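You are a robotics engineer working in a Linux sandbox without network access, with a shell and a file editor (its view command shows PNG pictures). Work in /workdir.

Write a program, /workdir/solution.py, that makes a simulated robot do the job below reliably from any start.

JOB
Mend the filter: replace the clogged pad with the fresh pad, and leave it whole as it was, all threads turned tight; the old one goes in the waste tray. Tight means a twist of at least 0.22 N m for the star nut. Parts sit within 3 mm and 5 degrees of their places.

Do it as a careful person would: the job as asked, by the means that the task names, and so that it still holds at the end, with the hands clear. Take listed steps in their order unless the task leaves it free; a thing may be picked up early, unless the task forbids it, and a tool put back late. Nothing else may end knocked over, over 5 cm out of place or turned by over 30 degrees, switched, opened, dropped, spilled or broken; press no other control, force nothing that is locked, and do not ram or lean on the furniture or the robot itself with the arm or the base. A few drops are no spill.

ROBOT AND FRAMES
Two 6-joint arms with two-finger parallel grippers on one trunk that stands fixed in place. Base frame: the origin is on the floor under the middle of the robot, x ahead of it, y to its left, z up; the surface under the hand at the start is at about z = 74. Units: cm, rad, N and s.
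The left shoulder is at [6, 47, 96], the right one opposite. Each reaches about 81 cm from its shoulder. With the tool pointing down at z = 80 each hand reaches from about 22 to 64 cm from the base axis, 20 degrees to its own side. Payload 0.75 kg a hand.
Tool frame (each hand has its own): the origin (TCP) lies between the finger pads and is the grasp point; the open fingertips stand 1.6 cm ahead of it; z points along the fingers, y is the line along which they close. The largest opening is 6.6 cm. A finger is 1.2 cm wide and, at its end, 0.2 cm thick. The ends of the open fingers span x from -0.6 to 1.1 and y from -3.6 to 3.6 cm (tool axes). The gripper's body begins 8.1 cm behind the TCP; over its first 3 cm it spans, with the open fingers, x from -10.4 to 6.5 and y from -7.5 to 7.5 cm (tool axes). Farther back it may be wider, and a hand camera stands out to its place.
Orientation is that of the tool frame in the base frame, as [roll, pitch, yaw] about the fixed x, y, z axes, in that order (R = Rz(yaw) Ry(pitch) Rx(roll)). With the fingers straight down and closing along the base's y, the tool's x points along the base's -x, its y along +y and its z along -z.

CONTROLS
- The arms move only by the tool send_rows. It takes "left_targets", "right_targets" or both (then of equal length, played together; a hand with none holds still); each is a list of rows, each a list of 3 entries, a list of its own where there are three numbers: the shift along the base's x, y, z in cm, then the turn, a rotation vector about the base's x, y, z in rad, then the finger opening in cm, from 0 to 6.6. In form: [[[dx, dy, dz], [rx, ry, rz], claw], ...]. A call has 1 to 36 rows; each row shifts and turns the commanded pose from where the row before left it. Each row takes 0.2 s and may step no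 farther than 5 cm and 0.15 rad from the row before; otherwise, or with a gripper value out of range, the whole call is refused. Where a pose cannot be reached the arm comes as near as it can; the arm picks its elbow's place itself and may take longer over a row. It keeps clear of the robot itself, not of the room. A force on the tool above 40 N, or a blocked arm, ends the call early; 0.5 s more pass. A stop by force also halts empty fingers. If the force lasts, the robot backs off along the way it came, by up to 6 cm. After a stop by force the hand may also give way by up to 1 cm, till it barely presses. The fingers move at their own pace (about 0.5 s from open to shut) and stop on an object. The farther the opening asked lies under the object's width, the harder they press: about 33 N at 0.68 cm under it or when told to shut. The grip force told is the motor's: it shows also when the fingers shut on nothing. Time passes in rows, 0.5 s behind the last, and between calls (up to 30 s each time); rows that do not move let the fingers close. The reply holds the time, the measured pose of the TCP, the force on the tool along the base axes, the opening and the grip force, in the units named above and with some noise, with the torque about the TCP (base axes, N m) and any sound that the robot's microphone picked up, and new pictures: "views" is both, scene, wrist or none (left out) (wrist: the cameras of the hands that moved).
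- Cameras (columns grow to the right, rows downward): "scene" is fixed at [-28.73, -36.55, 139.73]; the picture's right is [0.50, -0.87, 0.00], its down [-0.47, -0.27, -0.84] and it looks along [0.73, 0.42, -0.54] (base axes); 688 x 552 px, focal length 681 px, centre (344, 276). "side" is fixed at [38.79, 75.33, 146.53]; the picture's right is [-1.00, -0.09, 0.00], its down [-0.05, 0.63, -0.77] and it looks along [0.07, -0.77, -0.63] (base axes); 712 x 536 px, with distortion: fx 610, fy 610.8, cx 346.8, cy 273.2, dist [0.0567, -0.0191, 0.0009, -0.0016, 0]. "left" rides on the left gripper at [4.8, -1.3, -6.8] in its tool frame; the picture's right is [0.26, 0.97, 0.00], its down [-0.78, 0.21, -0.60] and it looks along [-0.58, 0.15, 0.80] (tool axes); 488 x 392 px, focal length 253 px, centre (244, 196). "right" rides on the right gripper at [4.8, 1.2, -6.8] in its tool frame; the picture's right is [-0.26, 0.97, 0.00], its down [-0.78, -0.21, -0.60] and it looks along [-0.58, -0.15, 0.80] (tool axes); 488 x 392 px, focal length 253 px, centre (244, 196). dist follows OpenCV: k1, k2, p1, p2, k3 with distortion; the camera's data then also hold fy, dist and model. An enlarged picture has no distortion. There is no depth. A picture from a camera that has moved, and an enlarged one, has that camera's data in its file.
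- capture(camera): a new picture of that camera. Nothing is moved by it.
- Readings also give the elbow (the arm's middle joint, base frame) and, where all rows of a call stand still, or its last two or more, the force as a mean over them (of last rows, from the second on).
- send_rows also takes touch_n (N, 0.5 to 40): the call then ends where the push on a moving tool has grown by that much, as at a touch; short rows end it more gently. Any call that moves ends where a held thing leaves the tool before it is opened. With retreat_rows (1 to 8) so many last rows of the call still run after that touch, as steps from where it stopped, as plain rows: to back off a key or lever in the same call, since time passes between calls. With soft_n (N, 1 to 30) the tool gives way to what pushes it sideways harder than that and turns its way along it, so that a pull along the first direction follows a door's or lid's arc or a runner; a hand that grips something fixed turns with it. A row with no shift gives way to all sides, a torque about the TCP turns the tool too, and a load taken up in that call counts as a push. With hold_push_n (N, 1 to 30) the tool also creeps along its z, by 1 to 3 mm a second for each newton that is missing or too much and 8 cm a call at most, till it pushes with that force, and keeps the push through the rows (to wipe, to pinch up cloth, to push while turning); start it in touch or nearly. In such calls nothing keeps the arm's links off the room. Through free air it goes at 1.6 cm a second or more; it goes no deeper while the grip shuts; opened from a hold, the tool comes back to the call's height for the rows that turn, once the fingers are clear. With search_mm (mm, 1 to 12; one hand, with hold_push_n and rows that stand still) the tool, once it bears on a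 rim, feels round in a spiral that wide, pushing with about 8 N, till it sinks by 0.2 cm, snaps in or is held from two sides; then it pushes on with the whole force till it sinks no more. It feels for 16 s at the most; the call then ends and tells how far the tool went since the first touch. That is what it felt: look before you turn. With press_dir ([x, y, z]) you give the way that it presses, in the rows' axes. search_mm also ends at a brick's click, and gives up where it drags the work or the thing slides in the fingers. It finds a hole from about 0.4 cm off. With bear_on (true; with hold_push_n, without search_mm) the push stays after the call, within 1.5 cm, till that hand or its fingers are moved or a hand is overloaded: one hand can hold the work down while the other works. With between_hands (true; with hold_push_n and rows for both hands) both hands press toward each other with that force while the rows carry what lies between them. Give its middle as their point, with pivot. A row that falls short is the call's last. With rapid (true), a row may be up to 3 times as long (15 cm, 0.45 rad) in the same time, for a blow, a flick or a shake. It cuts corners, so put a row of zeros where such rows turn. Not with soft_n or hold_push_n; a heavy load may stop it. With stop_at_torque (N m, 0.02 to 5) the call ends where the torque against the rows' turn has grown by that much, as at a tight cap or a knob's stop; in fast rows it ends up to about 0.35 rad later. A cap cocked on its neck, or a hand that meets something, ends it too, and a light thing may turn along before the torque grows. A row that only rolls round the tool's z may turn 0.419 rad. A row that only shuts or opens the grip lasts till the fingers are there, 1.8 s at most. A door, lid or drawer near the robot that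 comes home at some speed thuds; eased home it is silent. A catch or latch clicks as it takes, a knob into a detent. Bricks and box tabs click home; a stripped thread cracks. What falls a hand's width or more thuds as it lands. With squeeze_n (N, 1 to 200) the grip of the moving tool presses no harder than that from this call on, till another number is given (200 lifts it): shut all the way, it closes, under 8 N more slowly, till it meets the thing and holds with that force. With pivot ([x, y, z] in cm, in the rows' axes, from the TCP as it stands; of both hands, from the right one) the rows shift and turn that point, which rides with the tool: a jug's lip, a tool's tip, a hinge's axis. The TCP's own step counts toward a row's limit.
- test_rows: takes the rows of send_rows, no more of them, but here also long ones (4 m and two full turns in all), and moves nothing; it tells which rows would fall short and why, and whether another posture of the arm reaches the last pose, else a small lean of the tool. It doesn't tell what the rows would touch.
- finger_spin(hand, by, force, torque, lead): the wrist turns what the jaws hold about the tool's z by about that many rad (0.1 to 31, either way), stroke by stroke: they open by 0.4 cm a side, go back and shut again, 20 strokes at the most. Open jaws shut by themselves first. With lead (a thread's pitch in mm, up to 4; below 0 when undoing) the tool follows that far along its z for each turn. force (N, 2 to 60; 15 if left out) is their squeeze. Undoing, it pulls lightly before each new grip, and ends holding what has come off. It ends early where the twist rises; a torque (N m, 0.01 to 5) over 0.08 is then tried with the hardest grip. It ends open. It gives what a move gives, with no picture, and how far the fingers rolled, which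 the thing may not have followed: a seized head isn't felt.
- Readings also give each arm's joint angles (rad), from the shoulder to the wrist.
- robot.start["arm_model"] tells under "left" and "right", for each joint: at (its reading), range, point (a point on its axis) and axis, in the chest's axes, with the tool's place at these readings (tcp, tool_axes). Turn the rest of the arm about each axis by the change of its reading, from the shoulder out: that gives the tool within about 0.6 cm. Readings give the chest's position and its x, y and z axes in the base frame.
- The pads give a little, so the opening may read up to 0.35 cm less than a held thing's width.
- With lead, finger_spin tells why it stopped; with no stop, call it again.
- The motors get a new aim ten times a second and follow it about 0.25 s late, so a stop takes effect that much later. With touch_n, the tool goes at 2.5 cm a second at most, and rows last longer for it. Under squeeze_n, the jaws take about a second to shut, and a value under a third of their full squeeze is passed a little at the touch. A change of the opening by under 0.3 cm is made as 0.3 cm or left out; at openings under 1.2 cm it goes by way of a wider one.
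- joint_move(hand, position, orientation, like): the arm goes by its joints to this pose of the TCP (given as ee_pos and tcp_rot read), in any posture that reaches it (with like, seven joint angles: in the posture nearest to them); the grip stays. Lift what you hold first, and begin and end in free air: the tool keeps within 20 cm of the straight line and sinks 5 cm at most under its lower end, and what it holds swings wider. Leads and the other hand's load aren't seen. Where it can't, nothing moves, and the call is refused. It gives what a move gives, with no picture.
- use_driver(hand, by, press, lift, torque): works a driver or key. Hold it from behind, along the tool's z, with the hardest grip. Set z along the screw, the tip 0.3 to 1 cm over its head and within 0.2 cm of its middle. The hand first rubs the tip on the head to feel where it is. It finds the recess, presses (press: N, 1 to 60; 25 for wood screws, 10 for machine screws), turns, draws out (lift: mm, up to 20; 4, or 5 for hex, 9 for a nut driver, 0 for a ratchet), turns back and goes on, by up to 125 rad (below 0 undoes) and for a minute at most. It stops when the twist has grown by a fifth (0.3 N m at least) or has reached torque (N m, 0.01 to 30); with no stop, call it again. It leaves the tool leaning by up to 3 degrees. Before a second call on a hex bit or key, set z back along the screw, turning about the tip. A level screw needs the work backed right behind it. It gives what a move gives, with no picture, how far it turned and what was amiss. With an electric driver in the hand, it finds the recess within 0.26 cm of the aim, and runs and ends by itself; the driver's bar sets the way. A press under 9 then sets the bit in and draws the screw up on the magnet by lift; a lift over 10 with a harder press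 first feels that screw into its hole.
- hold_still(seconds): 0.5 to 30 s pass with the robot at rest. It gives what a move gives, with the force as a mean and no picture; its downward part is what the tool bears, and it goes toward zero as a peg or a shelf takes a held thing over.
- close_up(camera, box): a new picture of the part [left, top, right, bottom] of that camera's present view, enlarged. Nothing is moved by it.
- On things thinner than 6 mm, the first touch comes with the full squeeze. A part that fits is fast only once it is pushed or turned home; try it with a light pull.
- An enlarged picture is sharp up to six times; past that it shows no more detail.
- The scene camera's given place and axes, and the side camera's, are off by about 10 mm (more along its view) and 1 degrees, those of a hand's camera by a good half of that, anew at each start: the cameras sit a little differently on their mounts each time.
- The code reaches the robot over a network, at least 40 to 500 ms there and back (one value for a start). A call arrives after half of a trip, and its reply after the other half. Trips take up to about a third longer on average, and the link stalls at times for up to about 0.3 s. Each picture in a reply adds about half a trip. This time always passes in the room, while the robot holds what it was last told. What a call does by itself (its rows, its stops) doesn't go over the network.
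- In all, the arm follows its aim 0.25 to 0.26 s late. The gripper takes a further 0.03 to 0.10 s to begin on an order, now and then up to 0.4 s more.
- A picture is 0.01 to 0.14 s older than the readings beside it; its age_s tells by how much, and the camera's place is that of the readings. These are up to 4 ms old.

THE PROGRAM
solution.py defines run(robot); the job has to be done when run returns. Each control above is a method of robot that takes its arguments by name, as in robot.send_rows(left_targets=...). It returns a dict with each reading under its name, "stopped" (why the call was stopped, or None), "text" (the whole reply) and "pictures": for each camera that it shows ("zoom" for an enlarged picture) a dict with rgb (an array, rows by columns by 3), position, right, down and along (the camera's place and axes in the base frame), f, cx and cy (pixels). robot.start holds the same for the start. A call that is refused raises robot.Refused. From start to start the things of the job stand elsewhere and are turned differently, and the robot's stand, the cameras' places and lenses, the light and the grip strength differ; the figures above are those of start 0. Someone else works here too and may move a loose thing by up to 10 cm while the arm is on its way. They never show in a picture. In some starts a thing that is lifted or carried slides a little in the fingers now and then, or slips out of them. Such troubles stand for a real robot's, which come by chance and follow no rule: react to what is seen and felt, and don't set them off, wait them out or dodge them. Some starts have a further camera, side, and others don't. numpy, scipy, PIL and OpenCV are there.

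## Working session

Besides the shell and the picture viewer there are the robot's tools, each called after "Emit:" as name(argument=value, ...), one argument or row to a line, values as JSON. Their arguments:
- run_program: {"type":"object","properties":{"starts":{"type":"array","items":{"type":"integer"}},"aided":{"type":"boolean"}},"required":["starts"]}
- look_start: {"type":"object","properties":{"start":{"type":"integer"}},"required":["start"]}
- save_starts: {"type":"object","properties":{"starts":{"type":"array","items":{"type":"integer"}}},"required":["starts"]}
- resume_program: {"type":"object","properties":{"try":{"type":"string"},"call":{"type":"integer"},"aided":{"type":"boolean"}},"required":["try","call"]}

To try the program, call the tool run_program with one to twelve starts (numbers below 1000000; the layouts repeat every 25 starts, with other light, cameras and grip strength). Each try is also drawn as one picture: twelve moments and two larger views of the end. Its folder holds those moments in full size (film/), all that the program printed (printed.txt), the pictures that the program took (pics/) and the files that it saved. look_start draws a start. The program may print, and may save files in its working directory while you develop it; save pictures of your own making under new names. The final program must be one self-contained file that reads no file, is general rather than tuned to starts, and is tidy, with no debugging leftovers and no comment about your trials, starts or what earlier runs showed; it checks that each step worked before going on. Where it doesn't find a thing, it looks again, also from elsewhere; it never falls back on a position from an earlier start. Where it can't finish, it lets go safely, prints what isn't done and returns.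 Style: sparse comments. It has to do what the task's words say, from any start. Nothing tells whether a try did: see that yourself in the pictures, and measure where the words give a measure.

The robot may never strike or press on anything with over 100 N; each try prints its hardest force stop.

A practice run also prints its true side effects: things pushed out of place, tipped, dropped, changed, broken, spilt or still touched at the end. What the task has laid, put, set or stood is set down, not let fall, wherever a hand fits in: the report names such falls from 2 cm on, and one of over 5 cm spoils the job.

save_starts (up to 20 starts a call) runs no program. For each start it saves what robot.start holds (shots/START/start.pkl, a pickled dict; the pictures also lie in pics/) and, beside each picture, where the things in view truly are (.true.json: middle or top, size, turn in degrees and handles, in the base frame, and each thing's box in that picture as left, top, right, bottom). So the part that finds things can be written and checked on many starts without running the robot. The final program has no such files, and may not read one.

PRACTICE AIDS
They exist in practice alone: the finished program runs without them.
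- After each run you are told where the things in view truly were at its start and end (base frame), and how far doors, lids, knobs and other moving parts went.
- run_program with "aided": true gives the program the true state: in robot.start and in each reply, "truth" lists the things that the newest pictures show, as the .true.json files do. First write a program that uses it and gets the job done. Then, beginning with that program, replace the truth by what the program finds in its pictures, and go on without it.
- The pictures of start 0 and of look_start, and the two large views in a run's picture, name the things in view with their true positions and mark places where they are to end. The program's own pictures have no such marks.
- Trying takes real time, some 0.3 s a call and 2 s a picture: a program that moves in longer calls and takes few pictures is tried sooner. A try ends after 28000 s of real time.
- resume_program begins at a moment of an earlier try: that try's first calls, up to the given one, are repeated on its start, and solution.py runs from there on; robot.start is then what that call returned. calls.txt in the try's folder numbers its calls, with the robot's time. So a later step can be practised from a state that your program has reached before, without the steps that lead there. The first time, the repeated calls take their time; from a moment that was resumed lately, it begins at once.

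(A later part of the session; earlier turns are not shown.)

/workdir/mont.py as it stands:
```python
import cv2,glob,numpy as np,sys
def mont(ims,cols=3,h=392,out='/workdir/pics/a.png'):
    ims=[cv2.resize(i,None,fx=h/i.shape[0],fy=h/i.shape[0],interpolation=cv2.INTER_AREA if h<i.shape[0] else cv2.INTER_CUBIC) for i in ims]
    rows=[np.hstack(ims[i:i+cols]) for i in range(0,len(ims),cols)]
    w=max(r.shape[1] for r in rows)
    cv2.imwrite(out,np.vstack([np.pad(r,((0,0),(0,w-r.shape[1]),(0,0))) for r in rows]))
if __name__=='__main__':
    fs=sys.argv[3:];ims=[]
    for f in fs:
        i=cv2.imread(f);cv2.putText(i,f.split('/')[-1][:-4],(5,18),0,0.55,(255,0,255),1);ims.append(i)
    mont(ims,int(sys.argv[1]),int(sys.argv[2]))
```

```bash
cd /workdir; cat runs/025_start52/trace.txt | cut -c1-170 | head -120
```

```text
find c2 filter
  fit#1 c7 spot filter q0.64 s40 v0.96 [-2.4 -2.1 -2.1] [ 0.79 -1.19 -0.65] 
  fit#2 c7 spot filter q0.64 s40 v0.96 [-2.4 -2.1 -2.1] [ 0.79 -1.19 -0.65] 
  fit#3 c7 spot filter q0.64 s40 v0.96 [2.3 2.2 0.6] [-0.18  0.67 -0.65] 
  fit#4 c7 spot filter q0.64 s40 v0.96 [-2.3 -2.2  3.6] [ 0.53  0.02 -0.65] 
  fit#5 c7 spot filter q0.41 s13 v0.93 [-4.  -1.9 -0.7] [-0.62  0.   -0.11] 
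  fit#6 c7 spot filter q0.44 s16 v0.92 [-2.4 -1.6 -0.4] [-0.82 -0.03 -0.94] 
  fit#7 c7 spot filter q0.64 s40 v0.96 [-2.3 -2.2  3.7] [-1.96  0.27 -0.65] 
  fit#8 c7 spot filter q0.29 s-1 v0.68 [-2.4 -1.5  3.3] [ 0.19  0.61 -0.8 ] 
calibrate c7 left filter
  fit#9 c9 calibrate filter q0.60 s31 v0.97 [ 0.  -0.   0.1] [ 0.16  0.02 -0.05] 
  fit#10 c12 calibrate filter q0.64 s36 v0.97 [-0.3 -0.   0.3] [ 0.09 -0.12  0.05] 
  fit#11 c14 calibrate filter q0.70 s44 v0.96 [-0.4 -0.6  0.1] [ 0.13 -0.08  0.05] 
  fit#12 c16 calibrate filter q0.69 s63 v0.98 [-0.1 -0.2 -0. ] [-0.02 -0.09  0.  ] 
  fit#13 c18 calibrate filter q0.64 s39 v0.85 [ 0.2  0.  -0.1] [ 0.05 -0.03  0.12] 
  fit#14 c20 calibrate filter q0.79 s76 v1.00 [-0.   0.3  0.1] [-0.05  0.01 -0.05] 
   cal [ 0.   -0.1   0.03  3.02 -0.17  1.44] [ 0.   -0.   -0.   -0.17  0.11 -0.49] [0.83 0.28 0.66 0.68 0.9  0.44] 2
find c20 fresh pad
  fit#15 c27 spot fresh pad q0.17 s-12 v0.97 [-0.1  0.1  1.4] [-0.1   0.09  0.05] TINT
  fit#16 c27 spot fresh pad q0.17 s-12 v0.97 [-0.1  0.1  1.4] [-0.1   0.09  0.05] TINT
  fit#17 c29 spot fresh pad q0.21 s-9 v0.98 [-0.1  0.1  1.6] [-0.08 -0.22  0.08] TINT
  fit#18 c29 spot fresh pad q0.21 s-9 v0.98 [-0.1  0.1  1.6] [-0.08 -0.22  0.08] TINT
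  fit#19 c34 spot fresh pad q0.08 s-21 v1.00 [-0.1  0.4  0.6] [ 0.35 -0.37 -0.13] TINT
  fit#20 c34 spot fresh pad q0.08 s-21 v1.00 [-0.1  0.4  0.6] [ 0.35 -0.37 -0.13] TINT
  fit#21 c34 spot fresh pad q0.28 s-1 v0.34 [-0.6 -0.3 -3.1] [ 0.01 -0.1   0.16] 
  fit#22 c37 spot fresh pad q0.09 s-20 v0.98 [-0.1 -0.2 -0.4] [ 0.1   0.   -0.01] TINT
  fit#23 c37 spot fresh pad q0.09 s-20 v0.98 [-0.1 -0.2 -0.4] [ 0.1   0.   -0.01] TINT
  fit#24 c37 spot fresh pad q0.61 s5 v0.40 [-0.1  0.2  0.5] [ 0.17  0.33 -0.06] 
  fit#25 c37 spot fresh pad q0.50 s10 v0.44 [-0.3 -0.   0.5] [-0.01  0.25 -0.09] 
  fit#26 c44 spot fresh pad q0.15 s-14 v1.00 [-0.  0.  1.] [-0.7   0.19 -0.46] TINT
  fit#27 c44 spot fresh pad q0.15 s-14 v1.00 [-0.  0.  1.] [-0.7   0.19 -0.46] TINT
  fit#28 c44 spot fresh pad q0.46 s8 v0.45 [ 0.  -0.5 -6.8] [-0.11 -0.88  0.18] TINT
  fit#29 c44 spot fresh pad q0.26 s-1 v0.31 [ 0.3  0.  -0.7] [-0.04  0.07 -0.  ] 
  fit#30 c44 spot fresh pad q0.30 s-0 v0.30 [-0.1 -0.1 -0.4] [-0.1  -0.15  0.06] 
  fit#31 c44 spot fresh pad q0.47 s7 v0.40 [ 0.3 -0.1 -2.7] [ 0.04 -0.7   0.34] 
  fit#32 c44 spot fresh pad q0.56 s7 v0.30 [ 2.8 -0.   1.2] [-0.    0.3  -0.02] 
  fit#33 c44 spot fresh pad q0.59 s8 v0.28 [ 2.9 -0.1  5.2] [ 0.1  -0.41 -0.03] 
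  fit#34 c47 spot fresh pad q0.25 s-5 v1.00 [-0.3  0.1  2.9] [ 0.29  0.13 -0.09] TINT
  fit#35 c47 spot fresh pad q0.25 s-5 v1.00 [-0.3  0.1  2.9] [ 0.29  0.13 -0.09] TINT
  fit#36 c52 spot fresh pad q0.07 s-23 v1.00 [ 0.   0.  -0.4] [-0.21  0.28 -0.05] TINT
  fit#37 c52 spot fresh pad q0.07 s-23 v1.00 [ 0.   0.  -0.4] [-0.21  0.28 -0.05] TINT
  fit#38 c52 spot fresh pad q0.46 s5 v0.23 [ 0.1 -0.  -0.3] [-0.18 -0.31 -0.01] 
  fit#39 c52 spot fresh pad q0.49 s3 v0.14 [-0.  -0.   1.7] [-0.08 -0.1  -0.01] 
  fit#40 c52 spot fresh pad q0.29 s-0 v0.29 [ 0.  -0.   0.9] [ 0.11 -0.07  0.02] 
  fit#41 c52 spot fresh pad q0.53 s3 v0.11 [ 0.   0.1 -0.1] [ 0.13 -0.2   0.02] 
  fit#42 c54 spot fresh pad q0.12 s-17 v1.00 [-0.  -0.2 -2.6] [-0.09  0.6  -0.07] TINT
  fit#43 c54 spot fresh pad q0.12 s-17 v1.00 [-0.  -0.2 -2.6] [-0.09  0.6  -0.07] TINT
  fit#44 c59 spot fresh pad q0.01 s-28 v1.00 [ 0.  -0.   0.3] [ 0.08 -0.01  0.04] TINT
  fit#45 c59 spot fresh pad q0.01 s-28 v1.00 [ 0.  -0.   0.3] [ 0.08 -0.01  0.04] TINT
  fit#46 c59 spot fresh pad q0.56 s4 v0.17 [0.2 0.2 0.1] [ 0.18 -0.3   0.28] 
  fit#47 c59 spot fresh pad q0.56 s3 v0.11 [-0.   0.   0.1] [-0.   -0.34  0.16] 
  fit#48 c61 spot fresh pad q0.01 s-28 v1.00 [ 0.  -0.1 -0.2] [0.06 0.03 0.07] TINT
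  fit#49 c61 spot fresh pad q0.01 s-28 v1.00 [ 0.  -0.1 -0.2] [0.06 0.03 0.07] TINT
  fit#50 c61 spot fresh pad q0.43 s3 v0.21 [ 0.1 -0.2 -2.4] [ 0.03 -0.48  0.28] 
  fit#51 c61 spot fresh pad q0.64 s4 v0.11 [-0.1 -0.1  0.9] [-0.17 -0.29  0.  ] 
  fit#52 c67 spot fresh pad q0.05 s-22 v1.00 [ 0.  -0.  -0.5] [-0.13  0.14 -0.02] TINT
  fit#53 c67 spot fresh pad q0.05 s-22 v1.00 [ 0.  -0.  -0.5] [-0.13  0.14 -0.02] TINT
  fit#54 c69 spot fresh pad q0.07 s-21 v1.00 [-0.  -0.  -1.1] [-0.14 -0.49  0.09] TINT
  fit#55 c69 spot fresh pad q0.07 s-21 v1.00 [-0.  -0.  -1.1] [-0.14 -0.49  0.09] TINT
  fit#56 c69 spot fresh pad q0.15 s-3 v0.18 [-0.1 -0.  -0.7] [ 0.27  0.45 -0.  ] 
  fit#57 c69 spot fresh pad q0.19 s-2 v0.17 [-0.1 -0.   0.6] [0.02 0.28 0.03] 
  fit#58 c69 spot fresh pad q0.21 s-2 v0.17 [-0.2 -0.1  0.6] [-0.    0.29  0.04] 
  fit#59 c69 spot fresh pad q0.17 s-3 v0.19 [-0.  -0.   0.2] [-0.    0.16  0.02] 
  fit#60 c69 spot fresh pad q0.18 s-3 v0.19 [ 0.  -0.   0.4] [-0.    0.17  0.01] 
  fit#61 c69 spot fresh pad q0.16 s-3 v0.19 [-0.  -0.   0.2] [-0.    0.14  0.02] 
Giving up: the fresh pad is nowhere to be seen.
give_up c71
recover c71
   !! c71 None []
       filter foot [46.4, 10.3, 79.7] -78.0 0
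       fresh pad [21.8, -4.8, 74.4] 153.0 0
       collector plate [46.4, 10.3, 79.1] -78.0 0
       feed plate [46.4, 10.3, 80.5] -78.0 0
       coarse pad [46.4, 10.3, 81.6] -78.0 0
       head plate [46.4, 10.3, 83.9] -78.0 0
       star nut [45.4, 15.0, 84.6] -78.0 0
       star nut [47.5, 5.7, 84.6] -78.0 0
       clogged pad [46.4, 10.3, 77.9] -78.0 0
       waste tray [47.1, -17.2, 75.4] 92.0 0
Not done: the clogged pad is not in the waste tray; the fresh pad is not on the filter; the star nuts are not both made tight.
```

```bash
cd /workdir; grep -n "head plate" runs/025_start51/trace.txt | cut -c1-170; P=runs/025_start52/pics; ls $P/*.png | sed 's/.*\///' | tr '\n' ' '
```

```text
124:pick c201 left head plate [36. 30. 74.]
126:  fit#107 c207 sight head plate q0.63 s34 v0.95 [ 0.1 -0.5 -0.1] [ 0.03 -0.19  0.18] 
128:  fit#108 c212 sight_load head plate q0.61 s31 v0.88 [-0.3 -0.4 -0.1] [ 0.06 -0.02  0.06] 
129:  fit#109 c212 sight_load head plate q0.62 s32 v0.87 [-0.4 -0.4 -0.1] [ 0.06 -0.02  0.06] 
131:  fit#110 c214 sight_load head plate q0.60 s30 v0.88 [ 0.4  0.2 -0.1] [ 0.01 -0.    0.02] 
132:  fit#111 c214 sight_load head plate q0.60 s30 v0.88 [ 0.5  0.2 -0.1] [ 0.01 -0.    0.02] 
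335:pick c458 left head plate [47.4 15.2 82.5] filter
336:  fit#264 c460 spot head plate q0.55 s18 v1.00 [ 0.2 -0.3  0.5] [-0.14 -0.03 -0.46] 
337:  fit#265 c460 spot head plate q0.55 s18 v1.00 [ 0.2 -0.3  0.5] [-0.14 -0.03 -0.46] 
338:  fit#266 c460 spot head plate q0.57 s19 v1.00 [ 0.2 -0.5  0.4] [ 0.25  0.34 -0.23] 
339:  fit#267 c460 spot head plate q0.52 s13 v1.00 [-1.  0.  0.] [-0.02  0.69 -0.03] 
340:  fit#268 c460 spot head plate q0.63 s15 v0.74 [-1.  -0.2  0. ] [-0.13  0.7  -0.02] 
341:  fit#269 c460 spot head plate q0.38 s4 v0.74 [0.6 0.  0. ] [ 0.08 -0.05 -0.06] 
342:  fit#270 c460 spot head plate q0.44 s8 v0.99 [-0.7 -0.1  0.1] [ 0.01  0.88 -0.17] 
343:  fit#271 c460 spot head plate q0.49 s11 v1.00 [-0.6 -0.5 -3.1] [ 0.11 -0.09  0.17] 
344:  fit#272 c464 sight head plate q0.52 s23 v0.97 [ 0.  -0.3 -0.4] [0.18 0.01 0.4 ] 
346:  fit#273 c471 sight_load head plate q0.56 s26 v0.88 [-0.1 -0.1  0.2] [-0.04 -0.04  0.09] 
347:  fit#274 c471 sight_load head plate q0.56 s25 v0.88 [-0.  -0.1  0.2] [-0.04 -0.04  0.09] 
349:  fit#275 c473 sight_load head plate q0.61 s31 v0.89 [-0.2 -0.1  0.1] [-0.   -0.   -0.03] 
350:  fit#276 c473 sight_load head plate q0.61 s30 v0.89 [-0.2 -0.1  0.1] [-0.   -0.   -0.03] 
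352:  fit#278 c475 sight_load head plate q0.59 s29 v0.89 [ 0.1 -0.   0. ] [-0.  0. -0.] 
353:  fit#279 c475 sight_load head plate q0.59 s29 v0.89 [ 0.1 -0.   0. ] [-0.  0. -0.] 
360:  fit#282 c487 sight head plate q0.60 s29 v0.95 [ 0.2 -0.1  0.3] [-0.05  0.06 -0.05] 
000_left.png 000_right.png 000_scene.png 000_side.png 006_scene.png 008_left.png 011_left.png 012_zoom.png 014_left.png 017_left.png 019_left.png 022_left.png 024_left.png 028_scene.png 030_right.png 034_left.png 036_left.png 041_right.png 043_right.png 047_left.png 050_left.png 054_right.png 056_right.png 060_right.png 064_left.png 066_left.png 069_left.png 072_right.png 075_right.png 077_right.png 081_left.png 084_left.png 087_left.png 090_left.png 091_scene.png 
```

```bash
cd /workdir; P=runs/025_start52/pics; python3 mont.py 3 392 $P/028_scene.png $P/030_right.png $P/034_left.png $P/036_left.png $P/041_right.png $P/043_right.png $P/047_left.png $P/050_left.png runs/024_start52/pics/000_side.png; ls runs/024_start52/pics/0[0-6]*png | sed 's/.*\///' | tr '\n' ' '
```

```text
000_left.png 000_right.png 000_scene.png 000_side.png 006_scene.png 008_left.png 011_left.png 012_zoom.png 014_left.png 017_left.png 019_left.png 022_left.png 025_left.png 028_scene.png 030_right.png 034_left.png 037_left.png 041_right.png 043_right.png 047_left.png 050_left.png 054_right.png 056_right.png 058_right.png 059_zoom.png 062_right.png 065_right.png 067_right.png 
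```

View /workdir/pics/a.png

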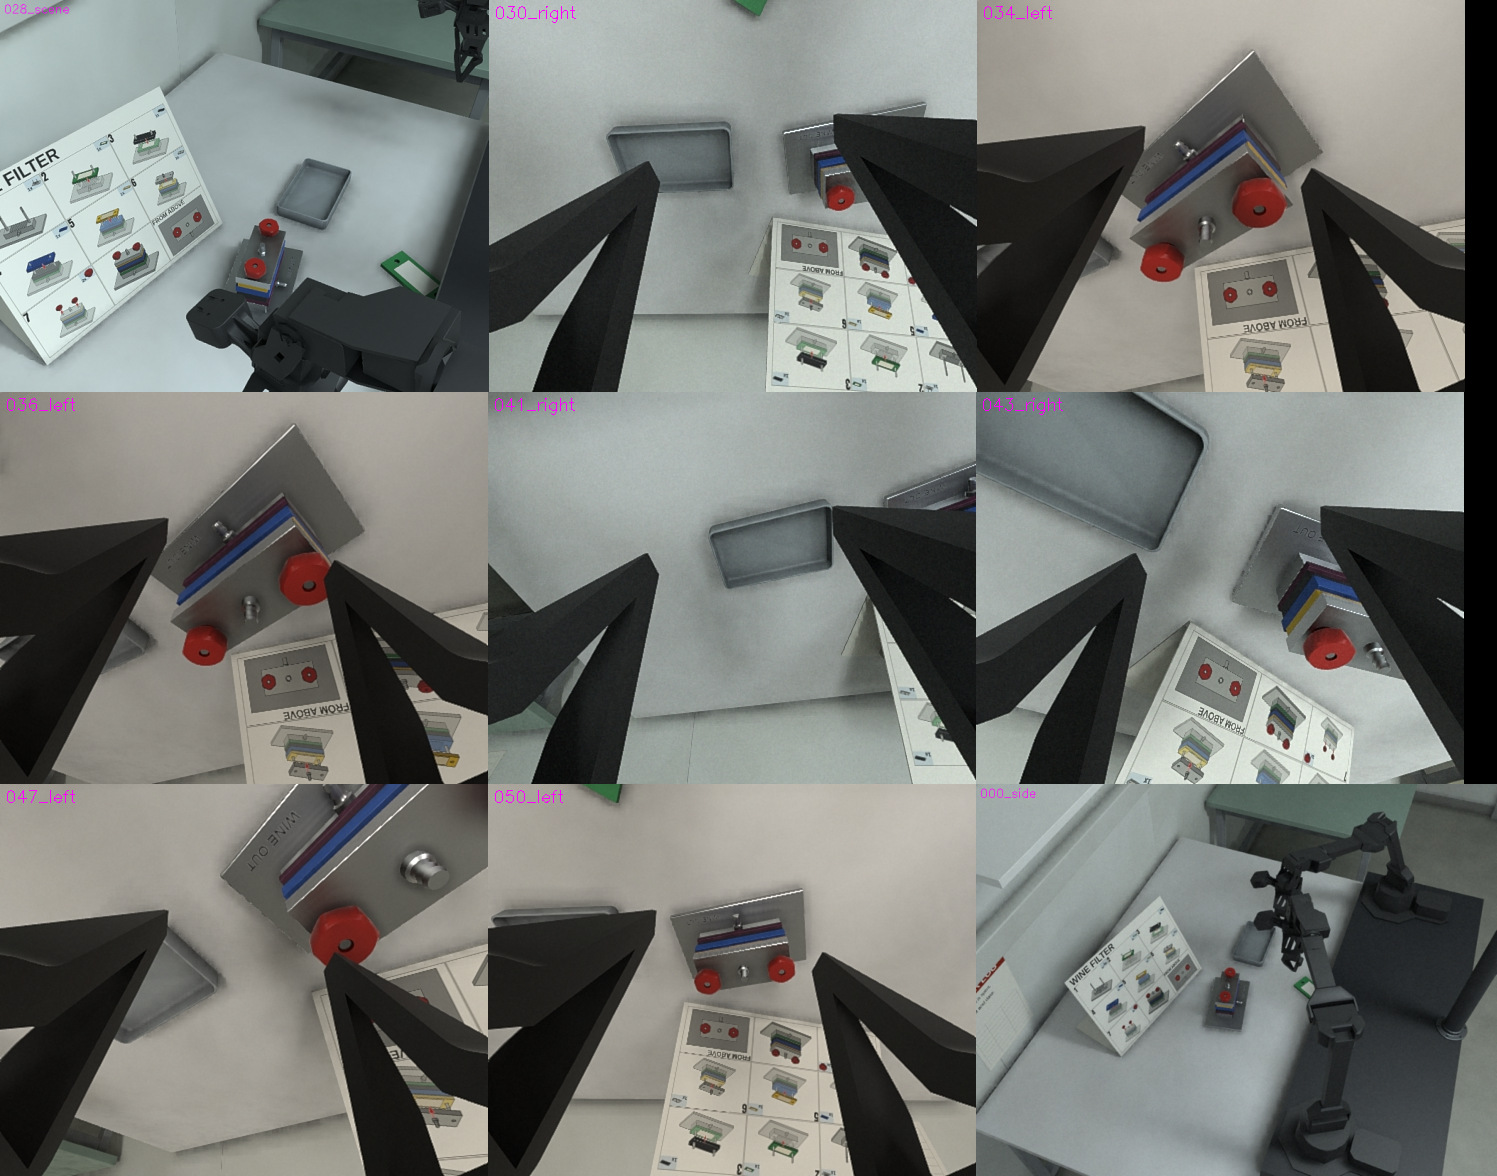

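```bash
cd /workdir; awk '/^thread/{c++} c>=1' runs/025_start56/trace.txt | cut -c1-190 | head -150
```

```text
thread c399 left [49.3 15.6 77.6]
  fit#244 c401 sight_load fresh pad q0.67 s47 v0.93 [0.  0.1 0. ] [-0.  0. -0.] 
  fit#245 c401 sight_load - q0.76 s18 v0.16 [0. 0. 0.] [-0.1   0.09 -0.04] 
  fit#246 c403 sight_load fresh pad q0.66 s46 v0.93 [-0. -0.  0.] [ 0. -0.  0.] 
   try 11.5 [0. 0.] [-0.06  0.08  0.76] [0.6, -0.9, 2.3] (array([-0.2, -0.1]), 0.0, 84.7)
   try 9.5 [0. 0.] [-0.1   0.09  0.01] [1.4, -1.9, 13.9] (array([-0.2, -0.1]), 0.0, 83.5)
  fit#247 c411 sight_load fresh pad q0.66 s46 v0.93 [-0.1 -0.2  0. ] [ 0.    0.   -0.01] 
   try 9.5 [0. 0.] [0.05 0.07 0.98] [1.7, -2.3, 2.8] (array([-0.1, -0.1]), 0.0, 82.5)
   seat [ 0.09  0.04 -0.  ] [0.9, -2.7, 8.3] (array([ 0. , -0.2]), 0.0, 77.5)
sight_studs c445
  fit#248 c447 sight filter q0.52 s37 v0.92 [-0.1  0.3  0.5] [0.07 0.05 0.02] 
  fit#249 c447 refine_studs - q0.61 s7 v1.00 [ 0.  -0.1 -0.4] [-0.09 -0.03  0.02] 
  fit#250 c447 sight fresh pad q0.65 s40 v1.00 [-0.1 -0.4  0.3] [ 0.14  0.04 -0.03] 
pick c447 left collector plate [49.3 15.6 78.6] filter
  fit#251 c449 spot collector plate q0.65 s21 v1.00 [ 0.6  0.1 -0.2] [-0.05 -0.1  -0.4 ] 
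  fit#252 c475 sight collector plate q0.71 s37 v1.00 [ 0.  -0.1  0.1] [0.12 0.18 0.16] 
lift c480 left
  fit#253 c482 sight_load collector plate q0.82 s44 v0.91 [-0.  -0.2  0.5] [-0.07  0.01  0.02] 
thread c482 left [49.3 15.6 78.6]
  fit#254 c485 sight_load collector plate q0.77 s40 v0.91 [ 0.4  0.1 -0.1] [ 0.    0.01 -0.01] 
  fit#255 c485 sight_load - q0.61 s13 v0.21 [-0.   0.2  0. ] [ 0.04  0.04 -0.08] 
  fit#256 c487 sight_load collector plate q0.79 s41 v0.91 [0.1 0.  0. ] [0. 0. 0.] 
   try 11.5 [0. 0.] [0.08 0.05 0.8 ] [2.6, -1.1, 1.6] (array([ 0. , -0.2]), 0.0, 84.7)
   try 9.5 [0. 0.] [0.02 0.09 0.09] [2.8, -2.9, 12.7] (array([-0.1, -0.2]), 0.0, 83.4)
  fit#257 c498 sight_load collector plate q0.76 s39 v0.91 [-0.1 -0.2  0. ] [ 0. -0. -0.] 
   try 9.5 [0. 0.] [-0.01  0.07  0.11] [-1.3, 0.3, 11.6] (array([-0.1, -0.2]), 0.0, 83.4)
  fit#258 c508 sight_load collector plate q0.76 s39 v0.91 [-0.1 -0.1  0. ] [-0. -0. -0.] 
   try 9.5 [0. 0.] [-0.06  0.09  0.11] [-0.7, -1.7, 13.6] (array([-0.1, -0.1]), 0.0, 83.4)
  fit#259 c515 sight_load collector plate q0.77 s40 v0.91 [-0.1 -0.2  0. ] [ 0.   -0.   -0.01] 
   try 9.5 [0.18 0.  ] [-0.09  0.1   0.12] [-4.2, -0.7, 13.7] (array([-0.2, -0.1]), 0.0, 83.5)
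  fit#260 c525 sight_load collector plate q0.79 s42 v0.91 [ 0.2 -0.2  0. ] [ 0.  0. -0.] 
   try 9.5 [-0.18  0.  ] [0.11 0.   0.1 ] [-2.3, 0.5, 10.8] (array([ 0. , -0.2]), 0.0, 83.4)
  fit#261 c531 sight_load collector plate q0.79 s42 v0.91 [-0. -0.  0.] [-0. -0. -0.] 
   try 9.5 [0.   0.18] [0.07 0.05 0.11] [0.3, -6.5, 11.2] (array([ 0. , -0.2]), 1.0, 83.4)
  fit#262 c541 sight_load collector plate q0.76 s39 v0.91 [-0.1 -0.2  0. ] [ 0.   -0.   -0.01] 
   try 9.5 [-0.   -0.18] [-0.1   0.13  0.09] [-0.4, -2.7, 11.7] (array([-0.2, -0.1]), 0.0, 83.5)
  fit#263 c551 sight_load collector plate q0.77 s40 v0.91 [-0.1 -0.  -0. ] [-0. -0. -0.] 
   try 9.5 [0.13 0.13] [-0.1   0.1   0.12] [-0.2, -7.8, 13.1] (array([-0.2, -0.1]), 0.0, 83.5)
  fit#264 c561 sight_load collector plate q0.76 s40 v0.91 [ 0.1 -0.3  0. ] [ 0. -0. -0.] 
   try 9.5 [-0.13 -0.13] [0.02 0.07 0.09] [0.8, -4.2, 13.2] (array([-0.1, -0.2]), 0.0, 83.5)
  fit#265 c571 sight_load collector plate q0.78 s41 v0.91 [-0.  0. -0.] [-0.  0. -0.] 
   try 9.5 [-0.13  0.13] [ 0.18 -0.    0.12] [-2.3, -6.4, 9.4] (array([ 0.1, -0.2]), 0.0, 83.4)
  fit#266 c581 sight_load collector plate q0.78 s41 v0.91 [ 0.  -0.1  0. ] [ 0. -0. -0.] 
   try 9.5 [ 0.13 -0.13] [-0.09  0.09  0.11] [-1.5, -6.4, 14.4] (array([-0.2, -0.1]), 0.0, 83.5)
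Trying again: the collector plate does not go on.
recover c585
   !! c585 None []
       filter foot [49.6, 16.3, 79.7] -110.0 0
       fresh pad [49.6, 16.5, 77.9] 70.0 0
       collector plate [49.8, 16.4, 84.2] -110.0 1
       feed plate [49.8, 50.8, 74.7] 2.0 0
       coarse pad [45.8, 40.6, 74.4] 2.0 0
       head plate [35.8, 30.7, 75.8] 1.0 0
       star nut [36.4, 20.8, 75.1] -49.0 0
       star nut [53.8, 32.9, 75.1] 81.0 0
       clogged pad [56.5, -19.9, 74.8] -90.0 0
       waste tray [56.6, -20.0, 75.4] -90.0 0
put c588 left [28. 18. 74.]
find c598 collector plate
survey c598 left collector plate [28.1 17.9 74. ]
  fit#267 c604 survey collector plate q0.67 s67 v1.00 [ 3.6 -0.2 -1.6] [ 0.09  0.04 -0.34]  [28.  17.9 73.7] tilt 4
  fit#268 c604 survey collector plate q0.67 s67 v1.00 [ 3.6 -0.2 -1.6] [-0.9   0.54 -1.83]  [28.  17.9 73.7] tilt 4
  fit#269 c604 survey collector plate q0.68 s68 v1.00 [ 3.6 -0.1  2.4] [ 1.09  0.54 -1.83]  [28.  17.9 73.7] tilt 4
  fit#270 c604 survey collector plate q0.67 s67 v1.00 [  3.6  -0.6 -13.6] [ 0.57 -0.2  -1.83]  [28.  17.9 73.7] tilt 4
  fit#271 c604 survey collector plate q0.53 s43 v1.00 [ 6.6 -2.  13.6] [-0.59  0.99 -1.58]  [27.9 17.9 73.9] tilt 7
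  fit#272 c604 survey collector plate q0.67 s67 v1.00 [ 3.7  0.3 14.3] [-0.13  0.28 -0.34]  [28.  17.9 73.7] tilt 4
  fit#273 c604 survey collector plate q0.67 s66 v1.00 [  3.6  -0.7 -17.6] [-0.18  0.3  -0.34]  [28.  17.9 73.7] tilt 4
   survey#1 -> True [27.9 17.9 74.4] tilt 4  {'([28.3, 18.4, 74.7], 0)'}
sight_studs c628
  fit#274 c630 sight filter q0.53 s38 v0.91 [0.1 0.1 0.3] [-0.    0.02 -0.03] 
  fit#275 c630 refine_studs - q0.67 s8 v1.00 [ 0.  -0.  -0.3] [-0.02 -0.01  0.01] 
  fit#276 c630 sight fresh pad q0.64 s38 v1.00 [-0.1 -0.4  0.3] [ 0.16  0.04 -0.03] 
pick c630 left collector plate [49.3 15.6 78.5] filter
  fit#277 c632 spot collector plate q0.73 s26 v1.00 [ 0.8 -0.1 -0.2] [-0.02 -0.01  0.06] 
  fit#278 c658 sight collector plate q0.70 s36 v1.00 [-0.3  0.3  0.2] [0.09 0.17 0.09] 
lift c662 left
  fit#279 c664 sight_load collector plate q0.76 s39 v0.92 [-3.1  0.1 -0.7] [0.07 0.08 0.1 ] 
thread c664 left [49.3 15.6 78.5]
  fit#280 c666 sight_load collector plate q0.75 s39 v0.92 [-0.8  0.1  0.2] [ 0.   -0.01  0.  ] 
  fit#281 c666 sight_load - q0.63 s14 v0.22 [ 0.2 -0.2  0.4] [-0.18  0.1  -0.08] 
  fit#282 c668 sight_load collector plate q0.75 s38 v0.92 [-0.2  0.1  0. ] [-0.   -0.01  0.  ] 
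   try 11.5 [0. 0.] [ 0.03 -0.03  0.97] [2.0, -0.2, 0.8] (array([ 0. , -0.1]), 0.0, 84.6)
   try 9.5 [0. 0.] [-0.02 -0.06  0.96] [2.4, -0.2, 1.6] (array([ 0. , -0.1]), 0.0, 82.6)
   seat [0.   0.07 0.07] [6.7, -4.7, 8.7] (array([0., 0.]), 0.0, 78.4)
sight_studs c679
  fit#283 c681 sight filter q0.58 s48 v0.91 [ 0.4 -0.2  0. ] [-0.06  0.04 -0.08] 
  fit#284 c681 refine_studs - q0.60 s7 v1.00 [-0.  -0.  -0.1] [-0.    0.02  0.01] 
  fit#285 c681 sight collector plate q0.70 s31 v1.00 [-0.1 -0.9  0.2] [ 0.07 -0.01  0.08] 
pick c681 left feed plate [49.3 15.5 79.9] filter
  fit#286 c683 spot feed plate q0.75 s28 v1.00 [ 0.  -0.1 -0. ] [ 0.08  0.11 -0.23] 
  fit#287 c685 sight feed plate q0.80 s47 v1.00 [-0.  -0.1  0.1] [-0.11 -0.06  0.19] 
lift c688 left
  fit#288 c690 sight_load feed plate q0.82 s46 v0.91 [ 0.3 -0.5  0. ] [-0.   -0.02  0.04] 
thread c690 left [49.3 15.5 79.9]
  fit#289 c692 sight_load feed plate q0.77 s42 v0.91 [-0.2  0.1 -0. ] [0.   0.01 0.02] 
  fit#290 c692 sight_load - q0.60 s8 v0.20 [ 0.1 -0.1  0.3] [ 0.09  0.04 -0.04] 
  fit#291 c694 sight_load feed plate q0.77 s42 v0.91 [ 0. -0.  0.] [ 0. -0.  0.] 
   try 11.5 [0. 0.] [-0.03  0.    1.01] [1.9, 0.2, 1.3] (array([-0.1, -0.1]), 0.0, 84.4)
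   try 9.5 [0. 0.] [-0.03  0.03  1.07] [0.8, -1.3, 1.7] (array([-0.1, -0.1]), 0.0, 82.4)
   seat [ 0.01 -0.   -0.03] [-1.5, 1.7, 8.2] (array([ 0. , -0.1]), 0.0, 79.8)
sight_studs c705
  fit#292 c707 sight filter q0.58 s43 v0.90 [ 0.1 -0.1  0.1] [ 0.17  0.06 -0.04] 
  fit#293 c707 refine_studs - q0.63 s8 v1.00 [ 0.  -0.  -0.1] [-0.04 -0.02  0.03] 
  fit#294 c707 sight feed plate q0.74 s36 v1.00 [ 0.1 -0.3  0.1] [ 0.1   0.04 -0.  ] 
pick c707 left coarse pad [49.3 15.6 81.3] filter
  fit#295 c709 spot coarse pad q0.64 s28 v1.00 [ 0.  -0.4  0. ] [ 0.32  0.07 -0.07] 
  fit#296 c711 sight coarse pad q0.56 s33 v1.00 [-0.  -0.2 -0. ] [-0.26  0.    0.  ] 
lift c715 left
  fit#297 c717 sight_load coarse pad q0.53 s29 v0.95 [0.1 0.1 0. ] [-0.18  0.04  0.03] 
  fit#298 c717 sight_load coarse pad q0.54 s30 v0.95 [0.1 0.1 0. ] [-0.18  0.05  0.03] 
  fit#299 c717 sight_load coarse pad q0.20 s-11 v0.79 [ 1.  10.9  0.1] [ 0.1  -0.05  0.46] TINT
  fit#300 c717 sight_load coarse pad q0.22 s-10 v0.95 [ 0.6 -5.   0.1] [0.24 0.03 0.05] TINT
  fit#301 c717 sight_load coarse pad q0.36 s7 v0.92 [  0.  -17.1   0.4] [0.45 0.02 0.19] 
  fit#302 c717 sight_load coarse pad q0.52 s28 v0.95 [  0.1 -24.9  -0. ] [0.77 0.05 0.58] 
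  fit#303 c717 sight_load coarse pad q0.34 s5 v0.93 [ -0.2 -23.1  -0.1] [-1.32  0.06 -0.04] 
  fit#304 c717 sight_load coarse pad q0.37 s8 v0.97 [ -1.9 -16.7   1.4] [-1.51  0.17 -0.26] 
  fit#305 c717 sight_load coarse pad q0.36 s7 v0.94 [-1.  -2.   0.6] [-0.46  0.03 -0.04] TINT
  fit#306 c717 sight_load coarse pad q0.46 s20 v0.95 [-0.6  0.1  0.3] [1.11 0.16 0.22] 
  fit#307 c717 sight_load coarse pad q0.54 s30 v0.95 [0.1 0.1 0. ] [-0.18  0.05  0.03] 
  fit#308 c717 sight_load coarse pad q0.54 s30 v0.95 [0.  0.1 0. ] [-0.18  0.04  1.02] 
  fit#309 c717 sight_load coarse pad q0.38 s8 v0.77 [ 0.4  1.1 -0.4] [-0.14  0.08  0.11] TINT
  fit#310 c717 sight_load coarse pad q0.38 s8 v0.77 [ 0.3  1.1 -0.4] [-0.13  0.08  1.11] TINT
  fit#311 c717 sight_load coarse pad q0.35 s7 v0.98 [-0.2 24.2  0.2] [ 0.83 -0.19 -0.75] 
  fit#312 c717 sight_load coarse pad q0.33 s4 v0.98 [-0.3 23.7  0.2] [ 0.76 -0.2   0.27] 
  fit#313 c717 sight_load coarse pad q0.40 s12 v0.95 [ 0.7 16.  -1.2] [-1.1   0.18  0.08] 
  fit#314 c717 sight_load coarse pad q0.36 s8 v0.95 [-0.2 15.9 -1.3] [-0.97  0.16  1.12] 
  fit#315 c717 sight_load coarse pad q0.35 s5 v0.76 [-0.4 26.1  0.6] [-1.    0.04 -0.14] TINT
  fit#316 c717 sight_load coarse pad q0.35 s5 v0.79 [-4.6 24.2  1.3] [-1.02  0.04  0.72] TINT
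thread c717 left [49.3 15.6 81.3]
  fit#317 c719 sight_load coarse pad q0.60 s38 v0.93 [ 0.1 -0.2  0.1] [0.04 0.01 0.08] 
  fit#318 c719 sight_load coarse pad q0.60 s38 v0.93 [ 0.2 -0.2  0.1] [0.04 0.01 0.08] 
  fit#319 c719 sight_load - q0.63 s15 v0.34 [-0.   0.1 -0.1] [ 0.04  0.1  -0.01] 
  fit#320 c721 sight_load coarse pad q0.61 s38 v0.93 [ 0.1  0.  -0. ] [-0.    0.    0.01] 
  fit#321 c721 sight_load coarse pad q0.61 s38 v0.93 [ 0.2  0.  -0. ] [0.   0.   0.01] 
   try 11.5 [0. 0.] [0.07 0.01 1.16] [0.5, -1.2, 1.5] (array([ 0. , -0.2]), 0.0, 84.2)
   try 9.5 [0. 0.] [0.05 0.03 1.16] [2.2, -2.1, 2.0] (array([ 0. , -0.2]), 0.0, 82.2)
   seat [-0.01  0.04 -0.08] [1.7, -2.3, 12.1] (array([-0.1, -0.1]), 0.0, 81.2)
sight_studs c733
  fit#322 c735 sight filter q0.49 s35 v0.92 [ 0.2 -0.   0.1] [ 0.02  0.02 -0.11] 
  fit#323 c735 refine_studs - q0.59 s7 v1.00 [-0.  -0.  -0.2] [-0.04  0.03  0.03] 
  fit#324 c735 sight coarse pad q0.66 s44 v1.00 [-0.  -0.3  0. ] [ 0.16 -0.07  0.26] 
pick c735 left head plate [49.3 15.6 82.1] filter
  fit#325 c737 spot head plate q0.57 s19 v1.00 [-0.1  0.1  0.2] [ 0.07  0.08 -0.39] 
  fit#326 c737 spot head plate q0.57 s19 v1.00 [-0.1  0.1  0.2] [ 0.07  0.08 -0.39] 
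  fit#327 c737 spot head plate q0.57 s18 v1.00 [-0.   0.1  0.2] [-0.3  -0.3  -0.38] 
  fit#328 c737 spot head plate q0.22 s-3 v1.00 [-0.2 -0.1  1.1] [-0.16  0.1   0.01] 
  fit#329 c737 spot head plate q0.45 s6 v0.72 [-1.4 -0.1 -0.1] [-0.01 -0.42 -0.26] 
  fit#330 c737 spot head plate q0.15 s-11 v1.00 [ 0.   0.2 -0.1] [0.08 0.09 0.03] 
  fit#331 c737 spot head plate q0.13 s-12 v1.00 [0.1 0.1 0.7] [ 0.22  0.   -0.02] 
  fit#332 c737 spot head plate q0.25 s-2 v0.68 [-0.3 -0.3  1.5] [-0.08  0.11  0.02] 
```

```bash
cd /workdir; head -60 runs/025_start56/trace.txt | cut -c1-190
```

```text
find c2 filter
  fit#1 c7 spot filter q0.35 s7 v0.98 [-4.3  0.5 -1.9] [-0.46 -1.32 -0.37] 
  fit#2 c7 spot filter q0.35 s7 v0.98 [-4.3  0.5 -1.9] [-0.46 -1.32 -0.37] 
  fit#3 c7 spot filter q0.56 s36 v0.94 [-0.1 -2.3  0.8] [ 0.21 -0.58 -1.24] 
  fit#4 c7 spot filter q0.57 s33 v0.93 [-4.4 -1.5 -1.6] [-0.21  0.41 -0.43] 
  fit#5 c7 spot filter q0.27 s-4 v0.95 [-4.3 -2.3 -9.9] [-0.08  1.04 -0.64] 
  fit#6 c7 spot filter q0.32 s1 v0.37 [ 0.2 -0.  -2.5] [-0.24 -0.59 -0.02] 
  fit#7 c7 spot filter q0.45 s13 v0.56 [0.9 0.2 2.3] [-0.08  0.19  0.54] 
  fit#8 c7 spot filter q0.48 s16 v0.51 [ 0.7 -0.  -5.7] [ 0.14  0.05 -0.21] 
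  fit#9 c9 spot filter q0.59 s43 v1.00 [-1.7 -1.9 -0.4] [ 0.44 -0.52  0.27] 
  fit#10 c9 spot filter q0.59 s43 v1.00 [-1.7 -1.9 -0.4] [ 0.44 -0.52  0.27] 
  fit#11 c9 spot filter q0.57 s42 v1.00 [-0.4 -2.5  1.1] [ 0.47 -0.48 -0.98] 
  fit#12 c9 spot filter q0.59 s43 v1.00 [-1.8 -2.  -1.4] [-0.69  0.34 -0.98] 
  fit#13 c9 spot filter q0.53 s19 v0.60 [ 1.9 -0.4  2.5] [-0.26  0.2   0.28] 
  fit#14 c9 spot filter q0.30 s-0 v0.57 [ 0.2 -0.2 -2.2] [ 0.14 -0.7  -0.01] 
  fit#15 c9 spot filter q0.28 s-1 v0.57 [-0.   0.1  1.8] [-0.06 -0.13  0.03] 
  fit#16 c9 spot filter q0.51 s18 v0.59 [ 1.8 -1.9 -9.1] [ 0.28 -0.19  0.26] 
calibrate c9 left filter
  fit#17 c11 calibrate filter q0.58 s37 v1.00 [-1.4 -2.1  0.1] [ 0.5  -0.26 -0.03] 
  fit#18 c14 calibrate filter q0.49 s24 v1.00 [ 2.  -0.1  0.8] [-0.41  0.72  0.06] 
  fit#19 c16 calibrate filter q0.56 s32 v1.00 [0.7 0.6 0.4] [-0.18  0.28  0.04] 
  fit#20 c18 calibrate filter q0.66 s52 v0.91 [ 0.5 -0.2  0.3] [-0.    0.    0.13] 
  fit#21 c20 calibrate filter q0.57 s32 v0.91 [ 0.2 -0.3 -0. ] [ 0.06 -0.15 -0.15] 
  fit#22 c22 calibrate filter q0.70 s57 v0.93 [-0.5 -0.5 -0.1] [ 0.1  -0.23  0.08] 
   cal [ 0.   -0.55  0.53  2.72 -0.82  1.4 ] [ 0.01  0.01  0.    0.41 -0.17 -1.02] [2.15 0.85 0.56 0.83 1.28 2.09] 1
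find c22 fresh pad
  fit#23 c26 spot fresh pad q0.80 s49 v1.00 [ 0.2  1.6 -0.5] [-0.45 -2.73 -0.81] 
  fit#24 c26 spot fresh pad q0.80 s49 v1.00 [ 0.2  1.6 -0.5] [-0.45 -2.73 -0.81] 
  fit#25 c26 spot fresh pad q0.80 s49 v1.00 [-0.2  1.6 -0.5] [ 0.17 -0.11 -0.8 ] 
  fit#26 c26 spot fresh pad q0.80 s49 v1.00 [ 0.4 -1.6 15.4] [-0.2  -0.87 -0.8 ] 
  fit#27 c26 spot fresh pad q0.71 s5 v0.31 [-0.9  0.2  0.6] [0.11 0.17 0.05] 
  fit#28 c26 spot fresh pad q0.80 s49 v1.00 [ -0.    1.7 -16.4] [ 0.18 -0.13 -0.79] 
  fit#29 c26 spot fresh pad q0.06 s-9 v0.36 [0.  0.1 0.1] [0.06 0.01 0.03] 
  fit#30 c26 spot fresh pad q0.67 s6 v0.30 [ 0.2  0.1 -1.1] [ 0.01 -0.03  0.02] 
calibrate c26 right fresh pad
  fit#31 c28 calibrate fresh pad q0.78 s47 v1.00 [ 0.5  1.4 -0.2] [ 0.15  0.   -0.08] 
  fit#32 c31 calibrate fresh pad q0.80 s47 v1.00 [-0.7  1.   0.4] [-0.39 -0.2   0.05] 
  fit#33 c33 calibrate fresh pad q0.80 s47 v0.99 [-0.3  0.2 -0.1] [-0.07  0.09 -0.01] 
  fit#34 c35 calibrate fresh pad q0.78 s59 v0.99 [-0.4 -0.2 -0.1] [ 0.07  0.11 -0.02] 
  fit#35 c37 calibrate fresh pad q0.77 s56 v1.00 [-0.   0.1  0. ] [ 0.01 -0.04  0.04] 
  fit#36 c39 calibrate fresh pad q0.80 s59 v0.99 [-0.   0.2 -0.1] [-0.04 -0.    0.  ] 
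   cal [ 0.    0.2  -0.36 -1.4  -1.92 -1.95] [ 0.01  0.01  0.   -0.12  0.07 -0.86] [0.45 0.43 0.26 0.54 0.35 0.29] 2
find c39 waste tray
  fit#37 c43 spot waste tray q0.52 s20 v0.87 [0.2 0.1 2.4] [ 0.16 -0.01 -0.12] 
  fit#38 c43 spot waste tray q0.52 s20 v0.87 [0.2 0.1 2.4] [ 0.16 -0.01 -0.12] 
  fit#39 c43 spot waste tray q0.65 s35 v0.92 [ 0.7  0.1 -1.5] [0.21 0.22 0.02] 
  fit#40 c43 spot waste tray q0.52 s20 v0.86 [ 0.1 -0.1 -1.5] [ 0.09  0.34 -0.14] 
  fit#41 c43 spot waste tray q0.24 s-5 v0.92 [0.2 0.2 1.6] [-0.67  0.22 -0.2 ] 
  fit#42 c43 spot waste tray q0.22 s-8 v0.93 [0.6 0.  2.7] [-0.19 -0.81  0.03] 
  fit#43 c43 spot waste tray q0.26 s-4 v0.88 [0.6 0.5 4. ] [ 0.16 -0.71 -0.03] 
  fit#44 c43 spot waste tray q0.15 s-12 v0.82 [ 0.1 -0.1 -0.7] [-0.1   0.11  0.02] 
bring_near c43
  fit#45 c46 spot filter q0.61 s44 v1.00 [-1.3  0.2 -0.3] [-0.02 -0.12 -0.05] 
  fit#46 c46 spot filter q0.61 s44 v1.00 [-1.3  0.2 -0.3] [-0.02 -0.12 -0.05] 
  fit#47 c46 spot filter q0.61 s44 v1.00 [-1.3  0.2 -1. ] [ 0.07 -0.2  -0.13] 
  fit#48 c46 spot filter q0.61 s44 v1.00 [-1.3  0.2  0.5] [-0.14  0.24 -0.13] 
  fit#49 c46 spot filter q0.37 s8 v0.85 [ 0.5 -0.2  0.9] [-0.24  0.19 -0.04] 
  fit#50 c46 spot filter q0.32 s1 v0.52 [ 0.  -0.   0.2] [ 0.   -0.15  0.  ] 
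  fit#51 c46 spot filter q0.38 s8 v0.85 [ 1.5 -0.2 -3. ] [ 0.23 -0.34  0.01] 
  fit#52 c46 spot filter q0.22 s-7 v0.64 [-0.2  0.1  0.4] [-0.33  0.08  0.01] 
```

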